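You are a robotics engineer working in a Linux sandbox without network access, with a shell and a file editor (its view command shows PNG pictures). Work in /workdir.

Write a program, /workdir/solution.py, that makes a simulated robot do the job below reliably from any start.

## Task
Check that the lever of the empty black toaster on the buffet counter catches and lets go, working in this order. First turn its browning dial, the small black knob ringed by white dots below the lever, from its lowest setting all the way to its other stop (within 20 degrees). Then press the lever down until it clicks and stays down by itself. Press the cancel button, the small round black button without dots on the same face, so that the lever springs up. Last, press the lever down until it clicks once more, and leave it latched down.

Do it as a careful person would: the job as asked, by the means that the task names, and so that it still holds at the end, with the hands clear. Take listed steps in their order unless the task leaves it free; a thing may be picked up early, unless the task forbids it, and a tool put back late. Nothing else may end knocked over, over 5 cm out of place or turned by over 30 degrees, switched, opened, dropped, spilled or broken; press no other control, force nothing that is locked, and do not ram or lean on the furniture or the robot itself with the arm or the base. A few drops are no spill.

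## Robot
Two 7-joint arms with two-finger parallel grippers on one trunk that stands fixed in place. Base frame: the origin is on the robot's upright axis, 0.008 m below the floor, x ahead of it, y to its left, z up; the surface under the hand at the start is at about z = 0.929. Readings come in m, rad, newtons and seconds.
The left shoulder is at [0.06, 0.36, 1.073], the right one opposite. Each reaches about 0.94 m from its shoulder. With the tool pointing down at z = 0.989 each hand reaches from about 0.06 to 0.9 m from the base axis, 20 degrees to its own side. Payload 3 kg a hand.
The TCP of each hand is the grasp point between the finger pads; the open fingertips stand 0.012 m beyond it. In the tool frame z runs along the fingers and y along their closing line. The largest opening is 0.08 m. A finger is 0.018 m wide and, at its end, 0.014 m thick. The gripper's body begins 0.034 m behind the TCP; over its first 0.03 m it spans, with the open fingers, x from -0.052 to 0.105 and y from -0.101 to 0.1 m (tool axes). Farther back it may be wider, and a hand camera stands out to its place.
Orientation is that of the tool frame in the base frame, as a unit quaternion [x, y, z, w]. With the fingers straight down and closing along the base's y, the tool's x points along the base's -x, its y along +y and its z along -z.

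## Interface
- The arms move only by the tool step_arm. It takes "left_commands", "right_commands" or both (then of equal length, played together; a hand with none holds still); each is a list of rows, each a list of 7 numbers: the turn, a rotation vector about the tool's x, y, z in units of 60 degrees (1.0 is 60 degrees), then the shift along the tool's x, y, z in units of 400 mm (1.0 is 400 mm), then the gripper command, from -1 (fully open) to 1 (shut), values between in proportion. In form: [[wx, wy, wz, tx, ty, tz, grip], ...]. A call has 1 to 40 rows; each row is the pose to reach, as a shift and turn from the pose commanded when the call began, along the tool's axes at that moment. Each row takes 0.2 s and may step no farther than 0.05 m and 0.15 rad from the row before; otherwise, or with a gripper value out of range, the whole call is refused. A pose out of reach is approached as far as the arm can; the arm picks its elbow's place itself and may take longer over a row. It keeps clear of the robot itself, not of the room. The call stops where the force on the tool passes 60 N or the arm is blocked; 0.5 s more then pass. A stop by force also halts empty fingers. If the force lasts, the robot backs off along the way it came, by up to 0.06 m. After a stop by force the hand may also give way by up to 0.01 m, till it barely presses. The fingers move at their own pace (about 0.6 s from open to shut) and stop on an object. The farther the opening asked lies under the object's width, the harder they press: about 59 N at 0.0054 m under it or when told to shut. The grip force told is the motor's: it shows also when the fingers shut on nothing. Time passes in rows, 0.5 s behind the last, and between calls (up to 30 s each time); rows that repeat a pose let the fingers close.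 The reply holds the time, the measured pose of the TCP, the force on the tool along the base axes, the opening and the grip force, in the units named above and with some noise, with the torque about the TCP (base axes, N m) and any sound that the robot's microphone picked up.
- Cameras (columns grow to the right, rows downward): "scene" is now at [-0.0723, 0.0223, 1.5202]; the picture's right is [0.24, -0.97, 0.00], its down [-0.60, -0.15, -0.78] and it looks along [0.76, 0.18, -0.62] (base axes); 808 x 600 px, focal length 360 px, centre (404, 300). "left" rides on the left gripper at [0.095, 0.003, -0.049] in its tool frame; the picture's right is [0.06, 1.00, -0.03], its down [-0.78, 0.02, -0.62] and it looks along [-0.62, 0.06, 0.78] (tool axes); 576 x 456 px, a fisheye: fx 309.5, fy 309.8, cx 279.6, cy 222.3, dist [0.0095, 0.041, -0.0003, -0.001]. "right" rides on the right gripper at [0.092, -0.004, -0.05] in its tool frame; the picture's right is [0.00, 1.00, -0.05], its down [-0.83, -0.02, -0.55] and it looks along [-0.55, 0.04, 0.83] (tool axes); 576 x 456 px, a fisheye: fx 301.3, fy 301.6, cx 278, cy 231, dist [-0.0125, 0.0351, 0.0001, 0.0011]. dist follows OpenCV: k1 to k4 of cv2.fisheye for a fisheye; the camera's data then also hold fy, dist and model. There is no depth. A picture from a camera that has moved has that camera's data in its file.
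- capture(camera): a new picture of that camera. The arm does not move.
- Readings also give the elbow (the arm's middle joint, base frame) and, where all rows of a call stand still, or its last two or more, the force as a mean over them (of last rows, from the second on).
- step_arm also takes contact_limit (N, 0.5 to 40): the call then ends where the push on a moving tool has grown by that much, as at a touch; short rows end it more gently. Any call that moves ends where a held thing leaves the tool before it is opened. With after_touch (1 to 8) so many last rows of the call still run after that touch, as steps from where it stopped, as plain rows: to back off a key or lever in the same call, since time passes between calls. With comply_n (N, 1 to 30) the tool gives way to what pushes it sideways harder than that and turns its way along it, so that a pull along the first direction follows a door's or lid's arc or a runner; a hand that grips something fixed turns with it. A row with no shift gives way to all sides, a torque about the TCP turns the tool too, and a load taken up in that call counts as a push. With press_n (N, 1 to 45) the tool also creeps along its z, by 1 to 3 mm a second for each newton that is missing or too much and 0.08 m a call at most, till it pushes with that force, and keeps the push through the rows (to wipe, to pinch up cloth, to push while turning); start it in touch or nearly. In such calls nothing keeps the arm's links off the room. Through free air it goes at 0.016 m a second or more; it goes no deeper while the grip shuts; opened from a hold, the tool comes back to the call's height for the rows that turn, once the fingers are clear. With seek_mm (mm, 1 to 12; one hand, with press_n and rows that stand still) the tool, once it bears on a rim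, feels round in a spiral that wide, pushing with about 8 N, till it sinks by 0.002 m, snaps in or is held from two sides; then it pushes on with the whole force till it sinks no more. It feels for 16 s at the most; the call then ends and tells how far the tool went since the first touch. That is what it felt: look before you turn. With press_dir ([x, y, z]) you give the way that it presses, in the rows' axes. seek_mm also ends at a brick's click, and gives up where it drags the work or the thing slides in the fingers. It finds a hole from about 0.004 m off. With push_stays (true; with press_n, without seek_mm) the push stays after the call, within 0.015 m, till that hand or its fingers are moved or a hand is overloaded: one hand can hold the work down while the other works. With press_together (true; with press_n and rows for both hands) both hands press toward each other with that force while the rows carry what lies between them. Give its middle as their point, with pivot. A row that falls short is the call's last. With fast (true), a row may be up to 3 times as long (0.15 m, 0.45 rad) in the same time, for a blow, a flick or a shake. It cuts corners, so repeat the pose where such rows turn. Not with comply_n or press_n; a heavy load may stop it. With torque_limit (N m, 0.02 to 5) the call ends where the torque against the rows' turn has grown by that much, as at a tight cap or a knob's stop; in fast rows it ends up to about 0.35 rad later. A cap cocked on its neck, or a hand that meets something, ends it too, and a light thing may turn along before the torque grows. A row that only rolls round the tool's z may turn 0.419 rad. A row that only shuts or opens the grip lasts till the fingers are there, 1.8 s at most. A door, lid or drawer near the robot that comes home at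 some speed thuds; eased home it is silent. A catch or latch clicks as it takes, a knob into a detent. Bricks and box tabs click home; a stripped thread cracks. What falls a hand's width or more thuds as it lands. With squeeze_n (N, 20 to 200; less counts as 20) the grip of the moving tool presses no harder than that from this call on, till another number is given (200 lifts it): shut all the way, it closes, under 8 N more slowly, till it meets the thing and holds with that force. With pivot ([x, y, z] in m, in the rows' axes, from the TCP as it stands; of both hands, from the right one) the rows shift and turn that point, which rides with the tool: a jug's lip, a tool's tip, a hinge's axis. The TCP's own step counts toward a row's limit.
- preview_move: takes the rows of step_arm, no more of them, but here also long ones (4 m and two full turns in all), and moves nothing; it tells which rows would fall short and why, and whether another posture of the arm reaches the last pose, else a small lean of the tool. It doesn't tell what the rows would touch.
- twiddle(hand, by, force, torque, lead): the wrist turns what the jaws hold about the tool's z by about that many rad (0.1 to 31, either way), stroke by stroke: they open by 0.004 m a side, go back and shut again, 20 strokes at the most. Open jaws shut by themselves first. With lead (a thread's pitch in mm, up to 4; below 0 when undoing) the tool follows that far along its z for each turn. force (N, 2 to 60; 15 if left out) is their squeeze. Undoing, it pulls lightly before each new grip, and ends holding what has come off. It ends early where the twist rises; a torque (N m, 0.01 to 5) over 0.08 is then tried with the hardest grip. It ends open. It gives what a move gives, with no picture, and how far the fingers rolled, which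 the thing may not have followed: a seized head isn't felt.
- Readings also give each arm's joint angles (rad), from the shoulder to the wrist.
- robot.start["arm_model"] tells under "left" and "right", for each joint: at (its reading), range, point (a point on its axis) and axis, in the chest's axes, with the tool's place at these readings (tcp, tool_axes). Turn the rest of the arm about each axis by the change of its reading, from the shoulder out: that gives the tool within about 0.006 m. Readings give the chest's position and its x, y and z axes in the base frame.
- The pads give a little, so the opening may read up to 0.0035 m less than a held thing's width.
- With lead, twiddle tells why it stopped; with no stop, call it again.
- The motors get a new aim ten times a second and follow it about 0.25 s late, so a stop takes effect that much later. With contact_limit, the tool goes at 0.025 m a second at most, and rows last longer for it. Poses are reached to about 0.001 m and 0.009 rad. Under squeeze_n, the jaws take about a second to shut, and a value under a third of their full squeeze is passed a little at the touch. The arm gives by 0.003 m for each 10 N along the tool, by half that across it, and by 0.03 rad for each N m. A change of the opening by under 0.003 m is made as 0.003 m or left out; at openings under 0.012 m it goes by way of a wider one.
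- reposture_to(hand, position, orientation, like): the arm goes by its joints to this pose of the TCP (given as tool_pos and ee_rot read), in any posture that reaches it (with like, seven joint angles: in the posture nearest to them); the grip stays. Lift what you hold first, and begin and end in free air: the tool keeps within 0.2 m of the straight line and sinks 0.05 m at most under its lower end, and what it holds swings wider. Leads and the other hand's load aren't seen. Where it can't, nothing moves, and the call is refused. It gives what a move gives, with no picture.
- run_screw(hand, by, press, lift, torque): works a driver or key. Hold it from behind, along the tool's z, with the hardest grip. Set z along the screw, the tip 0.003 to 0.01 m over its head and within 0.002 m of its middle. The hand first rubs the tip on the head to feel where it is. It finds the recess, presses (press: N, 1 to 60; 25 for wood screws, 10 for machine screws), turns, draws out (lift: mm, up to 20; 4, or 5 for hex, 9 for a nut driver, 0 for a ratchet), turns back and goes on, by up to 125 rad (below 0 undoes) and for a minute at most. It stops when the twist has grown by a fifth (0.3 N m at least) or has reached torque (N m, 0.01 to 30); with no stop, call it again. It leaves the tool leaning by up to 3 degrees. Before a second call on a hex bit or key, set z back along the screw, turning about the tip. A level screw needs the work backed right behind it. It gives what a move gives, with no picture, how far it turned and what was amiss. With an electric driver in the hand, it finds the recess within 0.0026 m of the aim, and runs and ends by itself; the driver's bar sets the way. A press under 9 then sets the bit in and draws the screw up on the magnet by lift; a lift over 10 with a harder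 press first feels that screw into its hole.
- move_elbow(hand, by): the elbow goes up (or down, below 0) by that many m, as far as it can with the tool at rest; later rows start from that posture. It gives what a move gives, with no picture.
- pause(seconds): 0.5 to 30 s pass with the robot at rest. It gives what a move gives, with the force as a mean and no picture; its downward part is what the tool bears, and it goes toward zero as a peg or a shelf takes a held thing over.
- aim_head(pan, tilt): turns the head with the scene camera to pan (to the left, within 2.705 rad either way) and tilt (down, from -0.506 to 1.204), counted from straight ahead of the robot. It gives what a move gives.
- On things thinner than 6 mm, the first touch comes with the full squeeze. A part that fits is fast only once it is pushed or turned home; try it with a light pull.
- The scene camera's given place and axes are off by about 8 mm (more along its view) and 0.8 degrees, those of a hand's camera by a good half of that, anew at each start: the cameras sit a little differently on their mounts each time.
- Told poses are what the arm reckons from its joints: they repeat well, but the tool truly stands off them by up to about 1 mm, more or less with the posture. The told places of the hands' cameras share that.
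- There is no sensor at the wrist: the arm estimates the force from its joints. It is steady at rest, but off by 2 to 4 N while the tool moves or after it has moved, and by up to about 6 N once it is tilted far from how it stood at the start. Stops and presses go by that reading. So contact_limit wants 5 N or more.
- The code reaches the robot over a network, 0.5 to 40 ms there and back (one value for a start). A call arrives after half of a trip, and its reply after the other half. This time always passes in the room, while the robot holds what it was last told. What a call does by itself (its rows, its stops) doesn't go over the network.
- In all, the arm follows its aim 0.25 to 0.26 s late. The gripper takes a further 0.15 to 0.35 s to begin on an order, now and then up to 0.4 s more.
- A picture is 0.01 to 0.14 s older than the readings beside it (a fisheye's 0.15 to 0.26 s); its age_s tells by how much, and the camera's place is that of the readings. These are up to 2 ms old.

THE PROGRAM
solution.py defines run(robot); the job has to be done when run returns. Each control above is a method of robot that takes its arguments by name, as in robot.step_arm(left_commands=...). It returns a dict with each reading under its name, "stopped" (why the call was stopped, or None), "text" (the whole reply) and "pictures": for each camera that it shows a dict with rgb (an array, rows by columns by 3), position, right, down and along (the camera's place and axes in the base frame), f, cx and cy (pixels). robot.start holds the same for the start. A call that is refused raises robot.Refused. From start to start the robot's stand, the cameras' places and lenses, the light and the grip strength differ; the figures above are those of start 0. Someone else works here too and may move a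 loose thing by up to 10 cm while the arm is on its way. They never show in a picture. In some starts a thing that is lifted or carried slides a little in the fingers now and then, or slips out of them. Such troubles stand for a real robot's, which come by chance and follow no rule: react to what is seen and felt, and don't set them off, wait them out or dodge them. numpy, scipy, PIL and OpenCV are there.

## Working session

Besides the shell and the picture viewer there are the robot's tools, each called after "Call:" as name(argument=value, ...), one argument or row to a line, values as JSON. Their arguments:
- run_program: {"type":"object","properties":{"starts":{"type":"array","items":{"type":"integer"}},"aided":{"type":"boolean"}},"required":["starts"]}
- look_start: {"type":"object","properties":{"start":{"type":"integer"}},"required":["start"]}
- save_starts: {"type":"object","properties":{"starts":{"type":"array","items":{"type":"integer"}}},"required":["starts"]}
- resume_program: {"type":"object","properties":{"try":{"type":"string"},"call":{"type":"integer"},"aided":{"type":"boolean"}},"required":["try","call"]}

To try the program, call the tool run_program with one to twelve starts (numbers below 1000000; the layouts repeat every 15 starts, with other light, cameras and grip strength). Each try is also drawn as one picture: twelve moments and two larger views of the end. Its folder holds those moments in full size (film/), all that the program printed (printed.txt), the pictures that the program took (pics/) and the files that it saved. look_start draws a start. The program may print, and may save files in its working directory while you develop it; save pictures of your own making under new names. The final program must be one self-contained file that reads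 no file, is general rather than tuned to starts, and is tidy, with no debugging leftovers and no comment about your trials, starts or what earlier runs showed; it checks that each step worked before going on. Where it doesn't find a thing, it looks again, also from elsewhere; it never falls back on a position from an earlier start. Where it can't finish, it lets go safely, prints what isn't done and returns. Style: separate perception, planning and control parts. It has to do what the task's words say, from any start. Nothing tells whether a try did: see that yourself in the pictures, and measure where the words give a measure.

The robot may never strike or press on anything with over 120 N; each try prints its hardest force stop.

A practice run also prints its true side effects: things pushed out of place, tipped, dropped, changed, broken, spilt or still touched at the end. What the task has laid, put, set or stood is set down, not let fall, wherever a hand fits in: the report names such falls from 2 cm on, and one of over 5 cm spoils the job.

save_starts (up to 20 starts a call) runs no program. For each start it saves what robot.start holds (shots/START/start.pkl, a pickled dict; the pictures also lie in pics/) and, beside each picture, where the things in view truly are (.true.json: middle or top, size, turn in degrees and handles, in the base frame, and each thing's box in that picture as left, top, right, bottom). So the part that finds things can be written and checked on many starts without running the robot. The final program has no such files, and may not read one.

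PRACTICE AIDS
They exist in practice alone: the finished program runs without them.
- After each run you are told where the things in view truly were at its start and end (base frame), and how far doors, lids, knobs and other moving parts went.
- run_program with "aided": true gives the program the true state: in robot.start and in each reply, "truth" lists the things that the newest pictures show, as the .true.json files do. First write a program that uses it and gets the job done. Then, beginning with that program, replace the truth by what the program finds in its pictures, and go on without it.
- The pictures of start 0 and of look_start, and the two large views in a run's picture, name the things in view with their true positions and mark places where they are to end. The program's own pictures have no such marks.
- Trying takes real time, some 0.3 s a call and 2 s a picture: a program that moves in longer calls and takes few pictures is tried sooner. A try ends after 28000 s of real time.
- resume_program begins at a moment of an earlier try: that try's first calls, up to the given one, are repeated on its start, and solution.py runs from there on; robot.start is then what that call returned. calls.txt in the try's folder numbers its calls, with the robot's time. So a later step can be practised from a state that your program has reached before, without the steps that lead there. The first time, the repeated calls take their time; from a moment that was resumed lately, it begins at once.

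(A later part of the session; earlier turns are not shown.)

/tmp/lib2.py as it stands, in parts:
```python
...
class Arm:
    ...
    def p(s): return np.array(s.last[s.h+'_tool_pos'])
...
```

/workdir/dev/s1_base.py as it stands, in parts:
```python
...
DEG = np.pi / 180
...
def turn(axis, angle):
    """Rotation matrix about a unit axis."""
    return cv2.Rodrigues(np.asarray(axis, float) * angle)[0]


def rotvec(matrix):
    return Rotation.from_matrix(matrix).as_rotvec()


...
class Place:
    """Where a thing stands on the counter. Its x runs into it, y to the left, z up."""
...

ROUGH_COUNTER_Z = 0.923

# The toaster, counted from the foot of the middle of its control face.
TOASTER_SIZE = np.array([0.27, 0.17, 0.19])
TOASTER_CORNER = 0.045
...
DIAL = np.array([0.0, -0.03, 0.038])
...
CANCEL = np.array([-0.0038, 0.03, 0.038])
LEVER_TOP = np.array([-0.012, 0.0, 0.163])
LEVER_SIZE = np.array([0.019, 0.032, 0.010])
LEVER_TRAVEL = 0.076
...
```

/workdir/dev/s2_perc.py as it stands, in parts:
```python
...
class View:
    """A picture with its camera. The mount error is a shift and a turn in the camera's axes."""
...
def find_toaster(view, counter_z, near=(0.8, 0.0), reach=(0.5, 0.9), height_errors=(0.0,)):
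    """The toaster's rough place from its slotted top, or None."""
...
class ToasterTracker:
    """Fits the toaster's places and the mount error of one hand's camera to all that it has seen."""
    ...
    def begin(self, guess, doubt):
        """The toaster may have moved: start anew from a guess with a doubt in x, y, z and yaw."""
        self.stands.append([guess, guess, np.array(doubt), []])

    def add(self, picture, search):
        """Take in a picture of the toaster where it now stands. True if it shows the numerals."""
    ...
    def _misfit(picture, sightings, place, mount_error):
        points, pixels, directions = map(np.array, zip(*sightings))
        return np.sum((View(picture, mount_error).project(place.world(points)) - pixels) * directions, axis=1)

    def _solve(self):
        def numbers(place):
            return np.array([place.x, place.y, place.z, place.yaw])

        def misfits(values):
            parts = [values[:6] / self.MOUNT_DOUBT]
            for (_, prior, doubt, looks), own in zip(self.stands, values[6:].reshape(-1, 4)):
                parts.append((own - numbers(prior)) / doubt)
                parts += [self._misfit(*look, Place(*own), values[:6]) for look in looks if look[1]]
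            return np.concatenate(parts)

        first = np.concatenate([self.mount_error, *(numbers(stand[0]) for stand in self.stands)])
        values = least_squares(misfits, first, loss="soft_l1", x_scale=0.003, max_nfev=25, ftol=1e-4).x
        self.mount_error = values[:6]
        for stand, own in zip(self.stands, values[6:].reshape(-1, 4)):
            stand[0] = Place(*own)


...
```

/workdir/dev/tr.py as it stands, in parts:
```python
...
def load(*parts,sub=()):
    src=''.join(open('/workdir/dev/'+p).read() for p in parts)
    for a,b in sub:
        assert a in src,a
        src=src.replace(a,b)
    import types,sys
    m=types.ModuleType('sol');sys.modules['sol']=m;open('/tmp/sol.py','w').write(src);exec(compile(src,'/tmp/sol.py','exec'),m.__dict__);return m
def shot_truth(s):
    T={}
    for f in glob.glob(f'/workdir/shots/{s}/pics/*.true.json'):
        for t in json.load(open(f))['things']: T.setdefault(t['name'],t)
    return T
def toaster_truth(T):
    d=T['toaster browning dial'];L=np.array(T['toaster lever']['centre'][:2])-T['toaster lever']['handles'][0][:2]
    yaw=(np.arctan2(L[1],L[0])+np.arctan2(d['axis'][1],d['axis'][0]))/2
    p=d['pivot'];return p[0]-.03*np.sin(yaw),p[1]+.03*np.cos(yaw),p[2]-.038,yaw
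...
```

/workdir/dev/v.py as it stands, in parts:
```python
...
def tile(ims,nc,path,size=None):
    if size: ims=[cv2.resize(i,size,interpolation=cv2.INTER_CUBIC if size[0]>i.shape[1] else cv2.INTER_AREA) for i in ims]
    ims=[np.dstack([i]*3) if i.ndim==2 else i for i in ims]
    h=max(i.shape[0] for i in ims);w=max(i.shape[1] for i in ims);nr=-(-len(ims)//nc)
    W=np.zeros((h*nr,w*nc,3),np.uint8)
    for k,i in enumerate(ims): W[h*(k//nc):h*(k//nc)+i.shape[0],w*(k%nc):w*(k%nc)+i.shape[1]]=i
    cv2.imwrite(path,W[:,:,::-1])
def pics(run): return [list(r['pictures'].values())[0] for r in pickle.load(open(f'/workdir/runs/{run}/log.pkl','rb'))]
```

```bash
cd /workdir; cat dev/lib.py; cat dev/e7.py; cat dev/tr.py; cat dev/v.py; cat dev/c2.py
```

```text
import numpy as np, pickle, cv2
from scipy.spatial.transform import Rotation as Rot
def RZ(a): return Rot.from_rotvec([0,0,a]).as_matrix()
def RY(a): return Rot.from_rotvec([0,a,0]).as_matrix()
def RX(a): return Rot.from_rotvec([a,0,0]).as_matrix()
rad=np.radians
def ori(yaw,pitch,roll=0):
    "degrees; roll 0 = camera on top"
    B=np.array([[0,0,1],[0,-1,0],[1,0,0.]])
    return RZ(rad(yaw))@RY(rad(pitch))@B@RZ(rad(roll))
class Kin:
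    def __init__(s,st,hand):
        m=st['arm_model'][hand]; s.at=np.array(m['at']); s.rng=np.array(m['range']); c=np.array(st['chest position'])
        s.pt=np.array(m['point'])+c; s.ax=np.array(m['axis']); s.ax/=np.linalg.norm(s.ax,axis=1)[:,None]; s.tcp=np.array(m['tcp'])+c; s.R=np.array(m['tool_axes']).T
    def fk(s,q):
        R=np.eye(3);t=np.zeros(3);P=[];A=[]
        for i in range(7):
            P.append(R@s.pt[i]+t);A.append(R@s.ax[i])
            Ri=cv2.Rodrigues(s.ax[i]*(q[i]-s.at[i]))[0]
            t=t+R@(s.pt[i]-Ri@s.pt[i]);R=R@Ri
        return R@s.tcp+t,R@s.R,np.array(P),np.array(A)
    def ik(s,p,R,q,it=80,m=0.1):
        q=np.array(q,float);mid=s.rng.mean(1);half=(s.rng[:,1]-s.rng[:,0])/2
        for k in range(it):
            pp,RR,P,A=s.fk(q)
            e=np.r_[p-pp,0.3*cv2.Rodrigues(R@RR.T)[0].ravel()]
            J=np.vstack([np.cross(A,pp-P).T,0.3*A.T])
            Ji=J.T@np.linalg.inv(J@J.T+1e-3*np.eye(6))
            z=-0.1*((q-mid)/half)**3*(k<it-15)
            d=Ji@e+(np.eye(7)-Ji@J)@z
            q=np.clip(q+d*min(1,0.4/max(np.abs(d).max(),1e-9)),s.rng[:,0]+m,s.rng[:,1]-m)
        return q,np.linalg.norm(e)
class Arm:
    def __init__(s,robot,hand):
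        s.r=robot;s.h=hand;s.last=robot.start;s.g=1-2*robot.start[hand+'_opening']/0.08;s.g=float(np.clip(s.g,-1,1))
    @property
    def p(s): return np.array(s.last[s.h+'_tool_pos'])
    @property
    def R(s): return Rot.from_quat(s.last[s.h+'_ee_rot']).as_matrix()
    @property
    def F(s): return np.array(s.last[s.h+'_force'])
    @property
    def T(s): return np.array(s.last[s.h+'_wrist_torque'])
    @property
    def q(s): return np.array(s.last[s.h+'_joint angles'])
    def rows(s,rows,**k):
        s.last=s.r.step_arm(**{s.h+'_commands':[[float(v) for v in r] for r in rows]},**k);return s.last
    def go(s,p=None,R=None,g=None,step=0.04,turn=0.13,hold=0,**k):
        if g is not None: s.g=g
        p=s.p if p is None else np.array(p);R=s.R if R is None else R
        d=s.R.T@(p-s.p);w=Rot.from_matrix(s.R.T@R).as_rotvec()
        n=min(40-hold,max(1,int(np.ceil(max(np.linalg.norm(d)/step,np.linalg.norm(w)/turn)))))
        rows=[list(w*i/n/rad(60))+list(d*i/n/0.4)+[s.g] for i in list(range(1,n+1))+[n]*hold]
        return s.rows(rows,**k)
    def rel(s,ds,**k):
        return s.rows([[0,0,0]+list(s.R.T@np.array(d)/0.4)+[s.g] for d in ds],**k)
    def repost(s,p,R,like=None):
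        k={} if like is None else {'like':[float(v) for v in like]}
        s.last=s.r.reposture_to(hand=s.h,position=[float(v) for v in p],orientation=[float(v) for v in Rot.from_matrix(R).as_quat()],**k);return s.last
    def cap(s,cam=None):
        cam=cam or s.h
        r=s.r.capture(camera=cam);return {**s.last,**r}
def things(rep):
    t=rep.get('truth');
    if isinstance(t,dict): t=t.get('things',t)
    return {x['name']:x for x in t}
def run(robot):
    np.set_printoptions(precision=2,suppress=True,linewidth=150)
    A=Arm(robot,'left');B=Arm(robot,'right')
    log=[]
    A.go(p=[.36,.40,1.36],g=1)
    B.go(p=[.36,-.40,1.36],g=1)
    robot.aim_head(pan=0.05,tilt=0.55)
    r=A.cap('scene');log.append(r)
    P=find_toaster(View(r['pictures']['scene']),ROUGH_COUNTER_Z,height_errors=(-.025,0,.025))
    if P.y<-0.02 or P.yaw<-.2: A,B=B,A
    A.go(P.origin+[-.18,0,.4],ori(0,75,180))
    r=A.cap();log.append(r)
    P2=find_toaster(View(r['pictures'][A.h]),ROUGH_COUNTER_Z,P.world(PLATE_CENTRE)[:2],(.3,.3))
    P=P2 or P
    for d,o in [((-.2,.13,.33),(-30,70,180)),((-.25,.08,.17),(-25,60,180)),((-.2,0,.22),(0,65,180)),((-.25,-.08,.17),(25,60,180)),((-.22,-.1,.33),(25,70,180))]:
        A.go(P.origin+d,ori(*o));log.append(A.cap())
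        if A.last['stopped'] or np.linalg.norm(A.p-P.origin-d)>.005: print(d,A.last['stopped'],A.q)
    print(A.h,P2 is not None)
    if abs(P.yaw)<.1:
        print(robot.preview_move(**{A.h+'_commands':[[0,0,0,0,0,.1,1],[0,0,0,-2,0,0,1],[0,0,0,0,0,0,1]]}).__class__, {k:v for k,v in robot.preview_move(**{A.h+'_commands':[[0,0,0,0,0,.1,1],[0,0,0,-2,0,0,1],[0,0,0,0,0,0,1]]}).items() if k!='truth'},{k:v for k,v in robot.preview_move(**{A.h+'_commands':[[0,0,0,0,0,.1,1]]}).items() if k!='truth'})
    pickle.dump(log,open('log.pkl','wb'));pickle.dump(robot.start,open('start.pkl','wb'))
import json,glob,numpy as np,pickle
def load(*parts,sub=()):
    src=''.join(open('/workdir/dev/'+p).read() for p in parts)
    for a,b in sub:
        assert a in src,a
        src=src.replace(a,b)
    import types,sys
    m=types.ModuleType('sol');sys.modules['sol']=m;open('/tmp/sol.py','w').write(src);exec(compile(src,'/tmp/sol.py','exec'),m.__dict__);return m
def shot_truth(s):
    T={}
    for f in glob.glob(f'/workdir/shots/{s}/pics/*.true.json'):
        for t in json.load(open(f))['things']: T.setdefault(t['name'],t)
    return T
def toaster_truth(T):
    d=T['toaster browning dial'];L=np.array(T['toaster lever']['centre'][:2])-T['toaster lever']['handles'][0][:2]
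    yaw=(np.arctan2(L[1],L[0])+np.arctan2(d['axis'][1],d['axis'][0]))/2
    p=d['pivot'];return p[0]-.03*np.sin(yaw),p[1]+.03*np.cos(yaw),p[2]-.038,yaw
def err(P,t): return np.array([(P.x-t[0])*1e3,(P.y-t[1])*1e3,(P.z-t[2])*1e3,np.degrees(P.yaw-t[3])]).round(1)
import pickle,numpy as np,cv2
def gam(im,g=0.6): return (255*(im/255.)**g).astype(np.uint8)
def tile(ims,nc,path,size=None):
    if size: ims=[cv2.resize(i,size,interpolation=cv2.INTER_CUBIC if size[0]>i.shape[1] else cv2.INTER_AREA) for i in ims]
    ims=[np.dstack([i]*3) if i.ndim==2 else i for i in ims]
    h=max(i.shape[0] for i in ims);w=max(i.shape[1] for i in ims);nr=-(-len(ims)//nc)
    W=np.zeros((h*nr,w*nc,3),np.uint8)
    for k,i in enumerate(ims): W[h*(k//nc):h*(k//nc)+i.shape[0],w*(k%nc):w*(k%nc)+i.shape[1]]=i
    cv2.imwrite(path,W[:,:,::-1])
def pics(run): return [list(r['pictures'].values())[0] for r in pickle.load(open(f'/workdir/runs/{run}/log.pkl','rb'))]
from tr import *;from v import *
import time,sys
np.set_printoptions(precision=1,suppress=True,linewidth=160)
S=load('s1_base.py','s2_perc.py')
ims=[];out={}
for s in (0,1,5,7,9,10,11,12,13,14):
    log=pickle.load(open(f'../runs/009_start{s}/log.pkl','rb'));T=shot_truth(s)
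    for r in log:
        for t in r['truth']: T.setdefault(t['name'],t)
    t=toaster_truth(T);P=pics(f'009_start{s}')[1:];t0=time.time()
    tk=S.ToasterTracker();g=S.find_toaster(S.View(P[0]),S.ROUGH_COUNTER_Z,(t[0]+.1,t[1]),(.3,.3));tk.begin(g,(.03,.03,.01,.1))
    ok=[int(tk.add(p,.012)) for p in P];pl=tk.place
    print(s,err(g,t),err(pl,t),ok,tk.mount_error*1e3,round(time.time()-t0,1));t0=time.time()
    V=[tk.view(p) for p in P]
    m,sm=S.find_neighbour(V,S.MICROWAVE,pl.z,(pl.x-.07,pl.y-.22),(.18,.2))
    k,sk=S.find_neighbour(V,S.RACK,pl.z,(pl.x,pl.y+.28),(.18,.2))
    md=T['microwave door'];v=np.array(md['centre'][:2])-md['pivot'][:2];tm=(*md['pivot'][:2],t[2],np.arctan2(v[1],v[0])+np.pi/2-.08)
    rk=T.get('wire tea rack',T.get('tea caddy'))
    print('   mw',err(m,tm),round(m.scale,3),round(sm,3),'rack',rk and err(k,(*rk['centre'][:2],t[2],np.radians(rk['yaw']+90))),round(k.scale,3),rk and rk['size'][0],round(sk,3),round(time.time()-t0,1))
    out[s]=[(p.x,p.y,p.z,p.yaw,p.scale) for p in (pl,m,k)]
    im=gam(P[0]['rgb']).copy()
    for sh,p in ((S.MICROWAVE,m),(S.RACK,k)):
        for a,b in sh.lines:
            for u in V[0].project(p.world(np.linspace(a,b,12))): cv2.circle(im,tuple(np.rint(u).astype(int)),1,(255,0,0),-1)
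    ims.append(im[::-1,::-1][60:400])
pickle.dump(out,open('fits.pkl','wb'))
tile(ims,4,'../pics/a.png',(400,236))
```

View /workdir/start0/pics/000_scene.png

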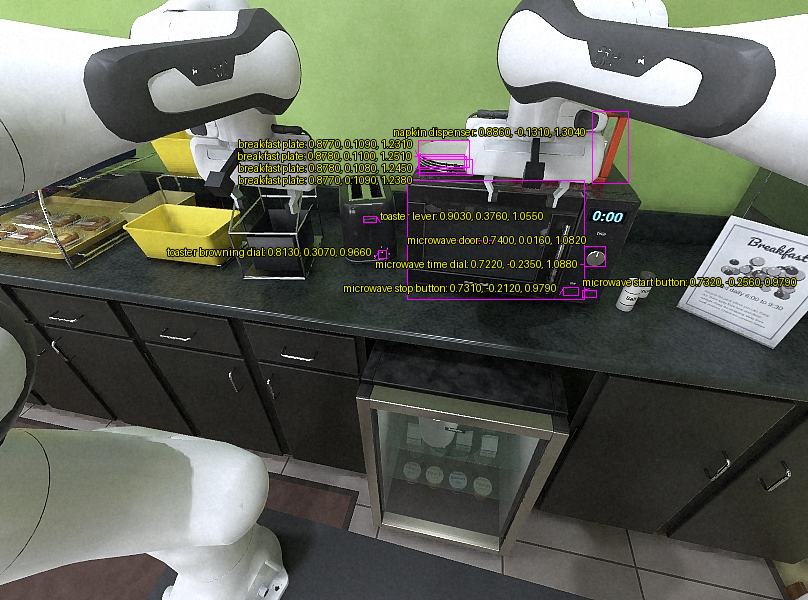

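View /workdir/pics/a.png

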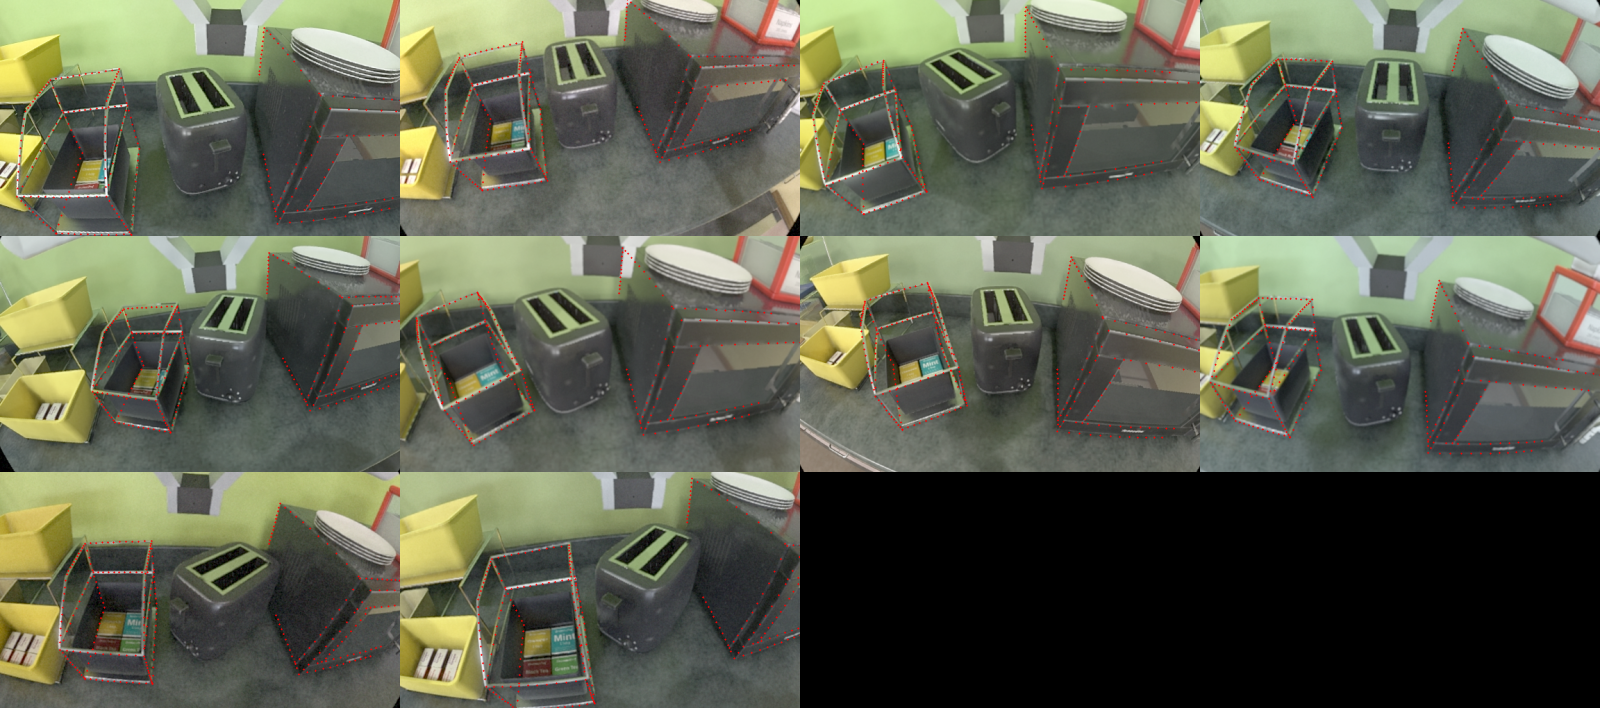

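```bash
cd /workdir/dev; cat e5.py; cat k2.py; python -c "
import pickle,numpy as np
np.set_printoptions(precision=3,suppress=True,linewidth=150)
s=pickle.load(open('../shots/0/start.pkl','rb'))
print(s.keys())
for h in ('left','right'):
  for k,v in s['arm_model'][h].items(): print(h,k,np.array(v))
"
```

```text
def run(robot):
    np.set_printoptions(precision=2,suppress=True,linewidth=150)
    A=Arm(robot,'left');A.g=1
    A.cap()
    y=np.radians(1.9);a=np.array([np.cos(y),np.sin(y),0]);r=np.array([a[1],-a[0],0]);up=np.array([0,0,1.]);O=np.array([.650,-.0215,.9555])
    M=np.array([r,up,a]).T
    R=ori(1.9,10);tip=R@[-.009,0,.012]
    out=open('o.txt','w')
    def W(x,y,z): return O+M@np.array([x,y,z])/1000-tip
    def st(tag):
        T=things(A.last)
        print(tag,((A.p+tip-O)@M*1000).round(1),(A.F@M).round(1),(A.last['stopped'] or '')[:18],T['toaster browning dial']['now'],T['toaster browning dial']['pivot'][:2],A.last.get('heard',''),file=out,flush=True)
    A.go(W(-2,16,-30),R);A.go(W(-2,16,-6),R,step=.005,hold=2);st('above')
    A.go(W(-2,6,-6),R,contact_limit=5,step=.001);st('touch')
    A.rel([-up*8/1000]*3);st('press')
    for k in range(14): A.rel([r*.0005,r*.001]);st(' ')
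    A.rel([up*.014]);st('up')
    A.rel([-a*.04])
    R=ori(1.9,15,10)
    if (R@[0,1,0])[2]<0: R=ori(1.9,15,-10)
    tip=R@[-.009,.04,.012]
    A.go(W(-3,20,-90),R,g=-1,hold=4);A.go(W(-3,16,-7),R,step=.01,hold=2);st('above')
    A.go(W(-3,6,-7),R,contact_limit=5,step=.001);st('touch')
    A.rel([-up*8/1000]*3);st('press')
    for k in range(14): A.rel([r*.0005,r*.001]);st(' ')
    A.rel([up*.014]);st('up')
    A.rel([-a*.04])
from lib import *
from tr import *
np.set_printoptions(precision=2,suppress=True)
for s in (0,3,12,13):
  st=pickle.load(open(f'../shots/{s}/start.pkl','rb'));t=toaster_truth(shot_truth(s));h='right' if t[1]<-.02 else 'left';K=Kin(st,h);q=[0.2,0,0.6,2.1,-1.7,0.8,-0.8]
  for d,o in [((-.2,0,.34),(0,15,0)),((-.21,.12,.3),(-25,5,-15)),((-.23,.08,.17),(-25,0,0)),((-.23,0,.17),(0,0,0)),((-.23,-.08,.17),(25,0,0)),((-.21,-.08,.3),(25,10,15))]:
    q,e=K.ik(np.array(t[:3])+d,ori(*o),q,it=80 if d[2]>.33 else 15);print(s,h,q,round(e,4))
dict_keys(['stopped', 'text', 't', 'left_tool_pos', 'left_ee_rot', 'left_force', 'left_wrist_torque', 'left_opening', 'left_grip_force', 'left_joint angles', 'left_elbow', 'right_tool_pos', 'right_ee_rot', 'right_force', 'right_wrist_torque', 'right_opening', 'right_grip_force', 'right_joint angles', 'right_elbow', 'chest position', 'chest axes', 'head pan, tilt', 'pictures', 'arm_model'])
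left at [-0.053 -0.533 -0.02   2.076 -0.01   1.598 -0.07 ]
left range [[-2.862  2.862]
 [-1.728  1.728]
 [-2.862  2.862]
 [ 0.105  3.037]
 [-2.862  2.862]
 [-0.576  3.124]
 [-3.648  2.077]]
left point [[ 0.06   0.36   0.   ]
 [ 0.06   0.36   0.   ]
 [-0.1    0.351  0.272]
 [-0.029  0.357  0.314]
 [ 0.351  0.384  0.407]
 [ 0.351  0.384  0.407]
 [ 0.439  0.391  0.3  ]]
left axis [[ 0.     0.    -1.   ]
 [-0.053  0.999  0.   ]
 [ 0.507  0.027 -0.861]
 [-0.07   0.998 -0.01 ]
 [-0.997 -0.07  -0.028]
 [-0.07   0.998  0.   ]
 [-0.    -0.     1.   ]]
left slides [False False False False False False False]
left tcp [0.439 0.391 0.2  ]
left tool_axes [[-1.  0. -0.]
 [ 0.  1.  0.]
 [ 0.  0. -1.]]
right at [ 0.487  0.088  0.131  1.397 -0.012  1.657  0.618]
right range [[-2.862  2.862]
 [-1.728  1.728]
 [-2.862  2.862]
 [ 0.105  3.037]
 [-2.862  2.862]
 [-0.576  3.124]
 [-3.648  2.077]]
right point [[ 0.06  -0.36   0.   ]
 [ 0.06  -0.36   0.   ]
 [ 0.085 -0.347  0.315]
 [ 0.151 -0.299  0.308]
 [ 0.458 -0.083  0.423]
 [ 0.458 -0.083  0.423]
 [ 0.53  -0.032  0.316]]
right axis [[ 0.     0.     1.   ]
 [-0.468  0.883  0.   ]
 [ 0.077  0.041  0.996]
 [-0.58   0.815  0.011]
 [ 0.812  0.577  0.087]
 [-0.579  0.816 -0.   ]
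 [ 0.001  0.    -1.   ]]
right slides [False False False False False False False]
right tcp [ 0.53  -0.032  0.216]
right tool_axes [[-1.     0.    -0.001]
 [ 0.     1.     0.   ]
 [ 0.001  0.    -1.   ]]
```

```bash
cd /workdir/dev
python - <<'E'
s=open('s1_base.py').read()
s=s.replace('''ROUGH_COUNTER_Z = 0.923
''','''@dataclass(frozen=True, eq=False)
class Pose:
    """Position and axes of a hand's TCP in the base frame."""
    position: np.ndarray
    axes: np.ndarray

    def world(self, local):
        return self.position + np.asarray(local) @ self.axes.T

    def shifted(self, shift):
        return Pose(self.position + shift, self.axes)

    def turned(self, axis, angle, about):
        rotation = turn(axis, angle)
        return Pose(about + rotation @ (self.position - about), rotation @ self.axes)

    def steps_to(self, goal, step, turn_step):
        """Evenly spaced poses on the straight way to the goal, the goal included."""
        shift, twist = goal.position - self.position, rotvec(goal.axes @ self.axes.T)
        count = int(max(np.linalg.norm(shift) / step, np.linalg.norm(twist) / turn_step)) + 1
        return [Pose(self.position + part * shift, turn(twist, part) @ self.axes)
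                for part in np.arange(1, count + 1) / count]


ROUGH_COUNTER_Z = 0.923
''')
open('s1_base.py','w').write(s)
E
cat > s3_plan.py <<'E'

# =============================================================================
# Planning
# =============================================================================

UPPER_TIP, LOWER_TIP = np.array([0.009, 0.0, 0.012]), np.array([-0.009, 0.0, 0.012])  # edges of the fingertips
STROKE = 15 * DEG  # the hand clears counter and lever this far to either side round the dial
SWIVEL_CENTRE = np.array([0.19, 0.0, 0.0])  # a toaster that is led by its front turns about here


def beads(*capsules):
    """Rows of x, y, z and radius of spheres that fill the capsules (end, end, radius)."""
    return np.vstack([np.linspace([*a, radius], [*b, radius], 2 + int(np.linalg.norm(np.subtract(a, b)) / radius))
                      for a, b, radius in capsules])


def carried(spheres, position, axes):
    """The spheres in each of a stack of frames."""
    centres = position[..., None, :] + spheres[:, :3] @ np.swapaxes(axes, -1, -2)
    return np.concatenate([centres, np.broadcast_to(spheres[:, 3:], centres[..., :1].shape)], -1)


def box_distance(points, low, high):
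    beyond = np.maximum(np.subtract(low, points), np.subtract(points, high))
    return np.linalg.norm(np.maximum(beyond, 0), axis=-1) + np.minimum(beyond.max(axis=-1), 0)


@dataclass(frozen=True)
class Room:
    """The counter, the toaster and its neighbours, as (shape, place)."""
    toaster: Place
    neighbours: tuple = ()

    def gap_to_neighbours(self, spheres):
        gaps = [box_distance(local, *box) * place.scale - spheres[..., 3]
                for shape, place in self.neighbours for local in [place.local(spheres[..., :3])] for box in shape.boxes]
        return np.min([np.ones(spheres.shape[:-1]), *gaps], axis=(0, -1)) - 0.006

    def gap_to_work(self, spheres):
        """The gap to the counter, the toaster and the lever anywhere on its way."""
        local = self.toaster.local(spheres[..., :3])
        length, width, height = TOASTER_SIZE
        inner = width / 2 - TOASTER_CORNER
        beside = box_distance(local[..., :2], (TOASTER_CORNER, -inner), (length - TOASTER_CORNER, inner))
        body = np.maximum(beside - TOASTER_CORNER, local[..., 2] - height)
        half = LEVER_SIZE * (0.5, 0.5, 0)
        lever = box_distance(local, LEVER_TOP - half - (LEVER_TRAVEL + LEVER_SIZE[2]) * Z, LEVER_TOP + half)
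        return (np.minimum.reduce([body, lever, local[..., 2]]) - spheres[..., 3]).min(axis=-1)

    def gap(self, spheres):
        return np.minimum(self.gap_to_neighbours(spheres), self.gap_to_work(spheres))


class ArmModel:
    """Kinematics and bulk of one arm. The methods take stacks of postures."""

    def __init__(self, start, side):
        model, chest = start["arm_model"][side], np.array(start["chest position"])
        self.reference = np.array(model["at"])
        self.low, self.high = np.array(model["range"]).T
        self.points = chest + model["point"]
        self.axes = model["axis"] / np.linalg.norm(model["axis"], axis=1, keepdims=True)
        self.tool = Pose(chest + model["tcp"], Rotation.from_matrix(np.transpose(model["tool_axes"])).as_matrix())
        told = Pose(np.array(start[side + "_tool_pos"]), Rotation.from_quat(start[side + "_ee_rot"]).as_matrix())
        self.lens = (start["pictures"][side]["position"] - told.position) @ told.axes
        out, camera = (1 if side == "left" else -1), self.lens - 0.015 * Z
        self.fingers = beads(*(((0, y, 0.002), (0, 1.4 * y, -0.04), 0.014) for y in (-0.022, 0, 0.022)))
        self.hand = beads(
            *(((x, -0.092, -0.047), (x, 0.092, -0.047), 0.011) for x in (-0.007, 0.007)),
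            *(((0, y, -0.06), (0, y, -0.09), 0.019) for y in (-0.084, 0.084)),
            ((0, -0.06, -0.078), (0, 0.06, -0.078), 0.029),
            ((-0.043, -0.01, -0.05), (-0.043, 0.01, -0.05), 0.011),
            ((-0.038, 0, -0.055), (-0.025, 0, -0.1), 0.014),
            (camera, (0.03, 0, -0.1), 0.02),
            ((0, 0, -0.14), (0, 0, -0.25), 0.052),
            ((0.04, 0.04 * out, -0.12), (0.07, 0.07 * out, -0.12), 0.029))
        shoulder, elbow, wrist = self.points[[1, 3, 4]]
        back = self.axes[4] * np.sign((elbow - wrist) @ self.axes[4])
        bulge = wrist - 0.075 * out * self.axes[5]
        self.links = {
            2: beads(((shoulder + self.points[2]) / 2, self.points[2], 0.08),
                     (elbow - 0.06 * self.axes[3], elbow + 0.06 * self.axes[3], 0.08)),
            4: beads((wrist + 0.38 * back, wrist + 0.2 * back, 0.07), (wrist + 0.2 * back, bulge, 0.062)),
            5: beads((wrist, self.tool.world((0, 0, -0.207)), 0.06))}

    def frames(self, postures):
        """For each link, the shift and the turn that take it from the reference to each posture."""
        turns = Rotation.from_rotvec(((postures - self.reference)[..., None] * self.axes).reshape(-1, 3)).as_matrix()
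        shift, rotation, frames = np.zeros(3), np.eye(3), []
        for point, own in zip(self.points, turns.reshape(-1, 7, 3, 3).swapaxes(0, 1)):
            shift, rotation = shift + rotation @ point - rotation @ own @ point, rotation @ own
            frames.append((shift, rotation))
        return frames

    def tool_frames(self, frames):
        shift, rotation = frames[-1]
        return shift + rotation @ self.tool.position, rotation @ self.tool.axes

    def pose(self, posture):
        position, axes = self.tool_frames(self.frames(posture[None]))
        return Pose(position[0], axes[0])

    def bulk(self, postures, with_hand):
        frames = self.frames(postures)
        parts = [carried(spheres, *frames[link]) for link, spheres in self.links.items()]
        if with_hand:
            parts.append(carried(np.vstack([self.hand, self.fingers]), *self.tool_frames(frames)))
        return np.concatenate(parts, axis=1)

    def solve(self, pose, postures, rounds):
        """Move the postures as little as will reach the pose. Gives them and which of them got there."""
        for _ in range(rounds):
            frames = self.frames(postures)
            position, axes = self.tool_frames(frames)
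            miss = np.hstack([pose.position - position, 0.3 * rotvec(pose.axes @ axes.swapaxes(1, 2))])
            points = np.stack([shift + rotation @ point for (shift, rotation), point in zip(frames, self.points)], 1)
            spins = np.stack([rotation @ axis for (_, rotation), axis in zip(frames, self.axes)], 1)
            effect = np.concatenate([np.cross(spins, position[:, None] - points), 0.3 * spins], axis=2)
            change = (effect @ np.linalg.solve(effect.swapaxes(1, 2) @ effect + 2e-4 * np.eye(6), miss[..., None]))[..., 0]
            change /= np.maximum(1, np.abs(change).max(axis=1, keepdims=True) / 0.4)
            postures = np.clip(postures + change, self.low + 0.06, self.high - 0.06)
        return postures, np.linalg.norm(miss, axis=1) < 0.001

    def slack(self, postures):
        """How far the joints are from their limits."""
        return np.minimum(postures - self.low, self.high - postures).min(axis=1)


def aimed(tool_point, target, yaw, pitch, roll=0.0):
    """The pose that puts a point of the tool on a target. At zero angles it points ahead, camera on top."""
    axes = turn(Z, yaw) @ turn(Y, pitch) @ np.column_stack([Z, -Y, X]) @ turn(Z, roll)
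    return Pose(target - axes @ tool_point, axes)


@dataclass(frozen=True)
class Way:
    """One way to work on the toaster: the hand's poses in their order, and what speaks against it."""
    poses: tuple
    cost: float = 0.0


def dial_ways(toaster):
    """Pinch the knob from the front; the poses are the middle and the ends of a stroke."""
    grasp = aimed(UPPER_TIP, toaster.world(DIAL + (-0.002, 0, 0.009)), toaster.yaw, 20.5 * DEG)
    ends = [grasp.turned(toaster.axes[:, 0], angle, toaster.world(DIAL)) for angle in (-STROKE, STROKE)]
    return [Way((grasp, *ends))]


def lever_ways(toaster):
    """Push the lever down with the shut fingers; the poses are the top and the bottom of its way."""
    ways = []
    for skew, roll in product((0, -15, 15, -30, 30), (0, -25, 25, -50, 50)):
        target = toaster.world(LEVER_TOP - 0.006 * abs(np.sin(skew * DEG)) * X)
        edge = LOWER_TIP + 0.012 * np.sign(roll) * Y
        top = aimed(edge, target, toaster.yaw + skew * DEG, 12 * DEG, roll * DEG)
        ways.append(Way((top, top.shifted(-LEVER_TRAVEL * Z)), 0.0003 * (abs(skew) + abs(roll))))
    return ways


def cancel_ways(toaster):
    """Poke the button with the shut fingers."""
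    return [Way((aimed(UPPER_TIP, toaster.world(CANCEL + 0.002 * Z), toaster.yaw + skew * DEG, 22 * DEG),),
                0.0005 * abs(skew)) for skew in (0, -5, 5, -10, 10)]


def swivelled(toaster, angle, pull):
    """The toaster's place after it is turned and drawn forward."""
    place = toaster.swivelled(angle, SWIVEL_CENTRE)
    x, y, _ = place.world(-pull * X)
    return replace(place, x=x, y=y)


def swivel_ways(toaster, angle, pull):
    """Pinch the lever's tab from above and below, and lead the toaster round by it."""
    places = [swivelled(toaster, angle * part, pull * part) for part in np.linspace(0, 1, 5)]
    ways = []
    for skew, roll in product(np.arange(-60, 61, 10) * DEG, (-90 * DEG, 90 * DEG)):
        depth = 0.004 + UPPER_TIP[2] * np.cos(skew) + UPPER_TIP[0] * abs(np.sin(skew))
        grasp = (-depth, 0, LEVER_TOP[2] - LEVER_SIZE[2] / 2 - 0.003)
        poses = [aimed(np.zeros(3), place.world(grasp), place.yaw + skew, 4 * DEG, roll) for place in places]
        ways.append(Way(tuple(poses), 0.01 * abs(skew)))
    return ways


def hand_gaps(arm, room, poses):
    spheres = carried(arm.hand, np.array([p.position for p in poses]), np.array([p.axes for p in poses]))
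    return room.gap_to_neighbours(spheres).min(), room.gap_to_work(spheres).min()
E
cat > lay.py <<'E'
from tr import *
def layouts(S):
    F=pickle.load(open('/workdir/dev/fits.pkl','rb'));out={}
    for s in range(15):
        T=shot_truth(s);
        if s in F:
            log=pickle.load(open(f'/workdir/runs/009_start{s}/log.pkl','rb'))
            for r in log:
                for t in r['truth']: T.setdefault(t['name'],t)
        t=toaster_truth(T)
        if s in F: m,k=[S.Place(f[0],f[1],t[2],f[3],f[4]) for f in F[s][1:]]
        else:
            md=T['microwave door'];v=np.array(md['centre'][:2])-md['pivot'][:2];m=S.Place(*md['pivot'][:2],t[2],np.arctan2(v[1],v[0])+np.pi/2-.08)
            rk=T.get('wire tea rack',T.get('tea caddy'));k=S.Place(*rk['centre'][:2],t[2],np.radians(rk['yaw']+90),1.05) if rk else S.Place(t[0],t[1]+.28,t[2],0)
        out[s]=S.Room(S.Place(*t),((S.MICROWAVE,m),(S.RACK,k)))
    return out
E
cat > p1.py <<'E'
from lay import *
S=load('s1_base.py','s2_perc.py','s3_plan.py');L=layouts(S)
st=pickle.load(open('../shots/0/start.pkl','rb'));arm=S.ArmModel(st,'left')
print(len(arm.hand),arm.lens)
def best(room,ways):
    g=np.array([S.hand_gaps(arm,room,w.poses) for w in ways]);sc=np.where(g[:,1]>-.004,g[:,0],-1);return int(sc.max()*1e3)
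r=L[7]
for f in (S.dial_ways,S.lever_ways,S.cancel_ways): print([round(S.hand_gaps(arm,r,w.poses)[1]*1e3,1) for w in f(r.toaster)])
for s,r in L.items():
    t=r.toaster;k=r.neighbours[1][1];m=r.neighbours[0][1]
    print(s,'T %.2f %.2f %d'%(t.x,t.y,np.degrees(t.yaw)),'M %.2f %.2f %d'%(m.x-t.x,m.y-t.y,np.degrees(m.yaw)),'R %.2f %.2f %d'%(k.x-t.x,k.y-t.y,np.degrees(k.yaw)),end=' | ')
    for a in (0,5,10,15,20,25,30,35,40):
        a=-np.sign(t.yaw)*a;p=.01*(a!=0)
        r2=S.replace(r,toaster=S.swivelled(t,np.radians(a),p))
        v=[best(r2,f(r2.toaster)[:n]) for f,n in ((S.dial_ways,1),(S.lever_ways,99),(S.cancel_ways,9))]
        if a==0 or min(v)>0: print(int(a),v,end=' ')
        if min(v)>15: break
    print()
E
python p1.py
```

```text
68 [ 0.0949  0.0037 -0.0493]
[np.float64(1.9)]
[np.float64(33.9), np.float64(31.8), np.float64(31.8), np.float64(27.0), np.float64(27.0), np.float64(31.7), np.float64(32.3), np.float64(29.8), np.float64(29.6), np.float64(25.4), np.float64(31.7), np.float64(29.8), np.float64(32.3), np.float64(25.4), np.float64(29.6), np.float64(30.1), np.float64(27.5), np.float64(23.5), np.float64(25.3), np.float64(15.7), np.float64(30.1), np.float64(23.5), np.float64(25.8), np.float64(15.7), np.float64(26.9)]
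[np.float64(3.3), np.float64(4.0), np.float64(1.5), np.float64(4.0), np.float64(-0.0)]
0 T 0.81 0.34 21 M -0.08 -0.13 2 R -0.02 0.28 12 | 0 [-60, 47, 32] 
1 T 0.64 0.05 10 M -0.07 -0.18 4 R 0.02 0.22 9 | 0 [0, 41, -9] 
2 T 0.66 0.06 22 M -0.07 -0.13 5 R 0.03 0.28 1 | 0 [-53, 45, 32] -15 [20, 66, 30] 
3 T 0.61 0.05 18 M -0.06 -0.16 4 R 0.03 0.27 8 | 0 [-30, 69, 45] -10 [27, 67, 17] 
4 T 0.68 0.05 8 M -0.07 -0.16 3 R -0.03 0.25 -14 | 0 [-7, 67, 48] -5 [25, 71, 26] 
5 T 0.71 0.20 39 M -0.12 -0.10 0 R -0.04 0.31 25 | 0 [-104, -7, -30] 
6 T 0.66 0.06 12 M -0.07 -0.17 3 R -0.03 0.23 6 | 0 [-11, 57, 25] -5 [18, 52, 2] 
7 T 0.65 0.01 1 M -0.09 -0.16 -4 R 0.04 0.24 -5 | 0 [-5, 71, 42] -5 [26, 71, 19] 
8 T 0.65 -0.04 15 M -0.07 -0.13 -1 R 0.03 0.25 4 | 0 [-42, 48, 25] -10 [6, 50, 1] 
9 T 0.65 0.10 -20 M -0.06 -0.23 5 R 0.03 0.18 -7 | 0 [-3, 32, -40] 10 [44, 75, 3] 15 [50, 79, 27] 
10 T 0.66 0.01 33 M -0.08 -0.12 5 R 0.01 0.27 42 | 0 [-82, 25, 2] -20 [6, 58, 46] -25 [34, 65, 25] 
11 T 0.66 -0.03 13 M -0.10 -0.13 -3 R 0.01 0.24 34 | 0 [-52, 25, 17] 
12 T 0.64 -0.06 22 M -0.07 -0.12 0 R 0.04 0.31 0 | 0 [-61, 35, 19] -15 [8, 75, 54] -20 [35, 79, 28] 
13 T 0.69 0.16 -47 M -0.09 -0.29 3 R 0.00 0.15 4 | 0 [-76, -36, -95] 35 [56, 87, 11] 40 [62, 89, 36] 
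14 T 0.66 0.14 -39 M -0.07 -0.27 6 R -0.04 0.15 9 | 0 [-88, -47, -104] 35 [50, 68, 16] 
```

```bash
cd /workdir/dev; python - <<'E'
s=open('s3_plan.py').read()
s=s.replace('''    """Poke the button with the shut fingers."""
    return [Way((aimed(UPPER_TIP, toaster.world(CANCEL + 0.002 * Z), toaster.yaw + skew * DEG, 22 * DEG),),
                0.0005 * abs(skew)) for skew in (0, -5, 5, -10, 10)]
''','''    """Poke the button with the shut fingers or, where room is short, with one finger of the open hand."""
    target = toaster.world(CANCEL + 0.002 * Z)
    return [Way((aimed(UPPER_TIP - aside * Y, target, toaster.yaw + skew * DEG, 21.5 * DEG),),
                opening, 0.0005 * abs(skew) + 0.1 * aside)
            for opening, aside, skew in ((0, 0, 0), (0, 0, 5), (0, 0, -5), (0, 0, 10), (0, 0, -10),
                                         (WIDEST, WIDEST / 2 + 0.007, 0), (WIDEST, WIDEST / 2 + 0.007, 5))]
''')
s=s.replace('''    poses: tuple
    cost''','''    poses: tuple
    opening: float = 0.0
    cost''')
s=s.replace("Way((grasp, *ends))","Way((grasp, *ends), 0.034)").replace("Z)), 0.0003 *","Z)), 0.0, 0.0003 *").replace("Way(tuple(poses), 0.01","Way(tuple(poses), 0.034, 0.01")
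s=s.replace("STROKE = 15","WIDEST = 0.08\nSTROKE = 15")
open('s3_plan.py','w').write(s)
E
cat > p1.py <<'E'
from lay import *
S=load('s1_base.py','s2_perc.py','s3_plan.py');L=layouts(S)
st=pickle.load(open('../shots/0/start.pkl','rb'));arm=S.ArmModel(st,'left')
def best(room,ways,arg=False):
    g=np.array([S.hand_gaps(arm,room,w.poses) for w in ways]);sc=np.where(g[:,1]>-.001,g[:,0],-1)
    return (int(sc.max()*1e3),int(sc.argmax())) if arg else int(sc.max()*1e3)
for s,r in L.items():
    t=r.toaster
    print(s,end=' | ')
    for a in range(0,43,3):
        a=-np.sign(t.yaw)*a;p=.01*(a!=0)
        r2=S.replace(r,toaster=S.swivelled(t,np.radians(a),p))
        v=[best(r2,f(r2.toaster)) for f in (S.dial_ways,S.lever_ways,S.cancel_ways)]
        if min(v)>0: print(int(a),v,best(r,[S.Way(w.poses[:1]) for w in S.swivel_ways(t,np.radians(a),p)],1),end=' ')
        if min(v)>15: break
    print()
E
python p1.py
```

```text
0 | -15 [15, 49, 30] (55, 10) -18 [22, 50, 15] (55, 10) 
1 | -3 [19, 52, 12] (49, 11) 
2 | -12 [4, 72, 46] (69, 6) -15 [20, 66, 43] (69, 6) 
3 | -6 [4, 64, 37] (70, 5) -9 [21, 70, 49] (70, 5) 
4 | -3 [14, 65, 40] (74, 14) -6 [31, 72, 51] (74, 14) 
5 | 
6 | -3 [7, 59, 39] (56, 9) -6 [24, 56, 33] (56, 9) 
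7 | -3 [15, 65, 44] (65, 14) -6 [32, 66, 50] (65, 14) 
8 | -9 [1, 49, 23] (53, 12) -12 [17, 44, 23] (53, 12) 
9 | 3 [8, 47, 2] (77, 23) 6 [23, 61, 17] (77, 23) 
10 | -21 [11, 63, 43] (46, 6) -24 [28, 65, 36] (46, 6) 
11 | 
12 | -15 [8, 75, 54] (78, 2) -18 [24, 70, 44] (78, 2) 
13 | 27 [15, 49, 8] (-2, 25) 30 [31, 63, 23] (-2, 25) 
14 | 27 [15, 54, 9] (3, 25) 30 [29, 59, 22] (3, 25) 
```

```bash
cd /workdir/dev; cat > draw.py <<'E'
import numpy as np,cv2
def top(S,room,spheres=None,size=400,span=.7,extra=()):
    c=room.toaster.origin if not extra else extra[0].origin;im=np.full((size,size,3),255,np.uint8);k=size/span
    px=lambda p:(int(size/2-(p[1]-c[1])*k),int(size/2-(p[0]-c[0])*k))
    for sh,pl in room.neighbours:
        for a,b in sh.boxes:
            cv2.polylines(im,[np.array([px(pl.world((x,y,0))) for x,y in ((a[0],a[1]),(b[0],a[1]),(b[0],b[1]),(a[0],b[1]))])],True,(0,0,0))
    for pl,col in [(e,(200,200,200)) for e in extra]+[(room.toaster,(255,0,0))]:
        pts=[(.135+np.sign(np.cos(a))*.09+.045*np.cos(a),np.sign(np.sin(a))*.04+.045*np.sin(a),0) for a in np.linspace(.01,6.27,60)]
        cv2.polylines(im,[np.array([px(pl.world(p)) for p in pts])],True,col)
    if spheres is not None:
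        for s in spheres.reshape(-1,4): cv2.circle(im,px(s),int(s[3]*k),(0,120,255))
    return im
E
cat > p2.py <<'E'
from lay import *;from draw import *;from v import *
S=load('s1_base.py','s2_perc.py','s3_plan.py');L=layouts(S)
st=pickle.load(open('../shots/0/start.pkl','rb'));arm=S.ArmModel(st,'left');ims=[]
for s,a in ((5,-27),(11,-14),(13,28),(14,28)):
    r=L[s];t=r.toaster
    print(s,[(b,int(S.hand_gaps(arm,r,S.dial_ways(S.swivelled(t,np.radians(b),.01))[0].poses)[0]*1e3)) for b in range(a-6,a+7,2)])
    print(s,[(b,int(S.hand_gaps(arm,r,S.dial_ways(S.swivelled(t,np.radians(b),.04))[0].poses)[0]*1e3)) for b in range(a-6,a+7,2)])
    r2=S.replace(r,toaster=S.swivelled(t,np.radians(a),.01));p=S.dial_ways(r2.toaster)[0].poses[0]
    ims.append(top(S,r2,S.carried(arm.hand,p.position,p.axes),extra=[t]))
tile(ims,4,'../pics/a.png')
E
python p2.py
```

```text
5 [(-33, -6), (-31, 3), (-29, 3), (-27, -7), (-25, -17), (-23, -26), (-21, -35)]
5 [(-33, 17), (-31, 23), (-29, 17), (-27, 5), (-25, -4), (-23, -14), (-21, -22)]
11 [(-20, -31), (-18, -23), (-16, -16), (-14, -9), (-12, -2), (-10, -4), (-8, -16)]
11 [(-20, -8), (-18, 0), (-16, 7), (-14, 15), (-12, 21), (-10, 12), (-8, 1)]
13 [(22, -10), (24, 0), (26, 10), (28, 21), (30, 31), (32, 41), (34, 51)]
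13 [(22, -7), (24, 2), (26, 12), (28, 22), (30, 32), (32, 42), (34, 52)]
14 [(22, -5), (24, 2), (26, 11), (28, 20), (30, 29), (32, 38), (34, 48)]
14 [(22, -18), (24, -6), (26, 4), (28, 16), (30, 28), (32, 39), (34, 50)]
```

View /workdir/pics/a.png

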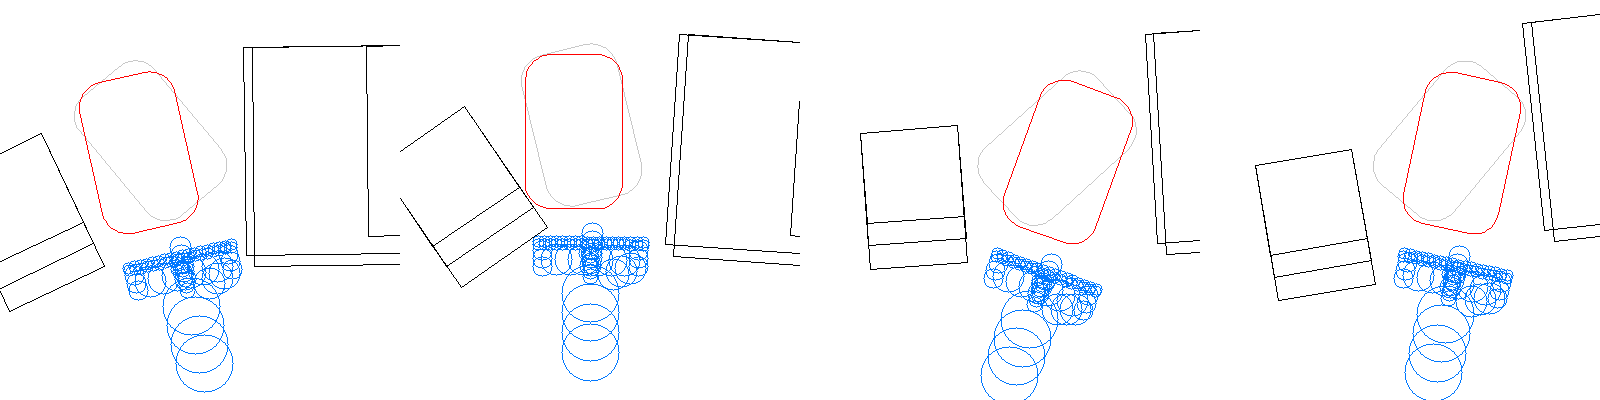

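```bash
cd /workdir/dev; python - <<'E'
s=open('s2_perc.py').read()
s=s.replace('''                parts += [self._misfit(*look, Place(*own), values[:6]) for look in looks if look[1]]''','''                parts += [np.arcsinh(self._misfit(*look, Place(*own), values[:6])) for look in looks if look[1]]''')
s=s.replace('loss="soft_l1", ','')
open('s2_perc.py','w').write(s)
E
cat > c3.py <<'E'
from lay import *;from v import *
import time,sys
np.set_printoptions(precision=1,suppress=True,linewidth=160)
for sig in (0.6,1.5,3):
  S=load('s1_base.py','s2_perc.py','s3_plan.py',sub=[('/ 0.6))','/ %f))'%sig)]);L=layouts(S)
  for sel in ((0,1,5),(0,1,2,3,4,5)):
    E=[]
    for s in (0,1,5,7,9,10,11,12,13,14):
        r=L[s];t=r.toaster;t=(t.x,t.y,t.z,t.yaw);P=pics(f'009_start{s}')[1:]
        tk=S.ToasterTracker();g=S.find_toaster(S.View(P[0]),S.ROUGH_COUNTER_Z,(t[0]+.1,t[1]),(.2,.25));tk.begin(g,(.03,.03,.007,.1))
        ok=[int(tk.add(P[i],.012)) for i in sel];E.append([*err(tk.place,t),sum(ok),*tk.mount_error*1e3])
    E=np.array(E);print(sig,sel,'mean',E.mean(0),'\n    sd',E.std(0),'max',np.abs(E).max(0)[:4])
E
python c3.py
```

```text
0.6 (0, 1, 5) mean [-0.6 -2.6 -7.5 -0.3  2.6 -2.4 -2.1  1.   7.2 -2.   0.7] 
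    sd [1.5 3.4 5.6 0.7 0.5 3.5 2.9 4.3 7.5 6.1 8.9] max [ 3.3  8.6 18.5  1.3]
0.6 (0, 1, 2, 3, 4, 5) mean [-0.5 -1.9 -2.6 -0.2  5.1 -3.7 -1.5 -2.   1.2  2.2 -0.7] 
    sd [1.6 2.1 5.3 0.7 1.  3.4 3.2 5.4 6.1 5.7 9.5] max [ 3.8  3.7 13.3  1.4]
1.5 (0, 1, 5) mean [-0.8 -2.6 -6.6 -0.2  2.6 -2.  -1.1  0.1  8.1 -2.6  0.2] 
    sd [1.7 3.5 4.7 0.8 0.5 3.2 1.9 4.  8.  5.8 8. ] max [ 3.8  9.3 15.5  1.4]
1.5 (0, 1, 2, 3, 4, 5) mean [-0.6 -2.2 -1.6 -0.1  5.2 -4.2 -1.7 -2.6 -0.2  2.7 -1.6] 
    sd [1.5 3.  4.1 0.8 0.9 3.2 2.6 6.  6.9 5.3 9.8] max [ 3.8  8.5 11.5  1.7]
3 (0, 1, 5) mean [-0.8 -2.7 -6.2 -0.2  2.6 -1.8 -0.8 -0.3  8.1 -3.  -0.4] 
    sd [2.1 3.7 4.4 0.7 0.5 3.  1.6 3.4 8.2 6.  7.5] max [ 4.4 10.  14.   1.5]
3 (0, 1, 2, 3, 4, 5) mean [-0.7 -2.5 -1.5 -0.1  5.1 -4.3 -1.7 -2.6 -0.2  2.4 -1.2] 
    sd [1.5 3.5 3.8 0.8 0.8 3.1 2.4 5.9 6.9 4.4 9.4] max [ 3.6  9.5 10.3  1.8]
```

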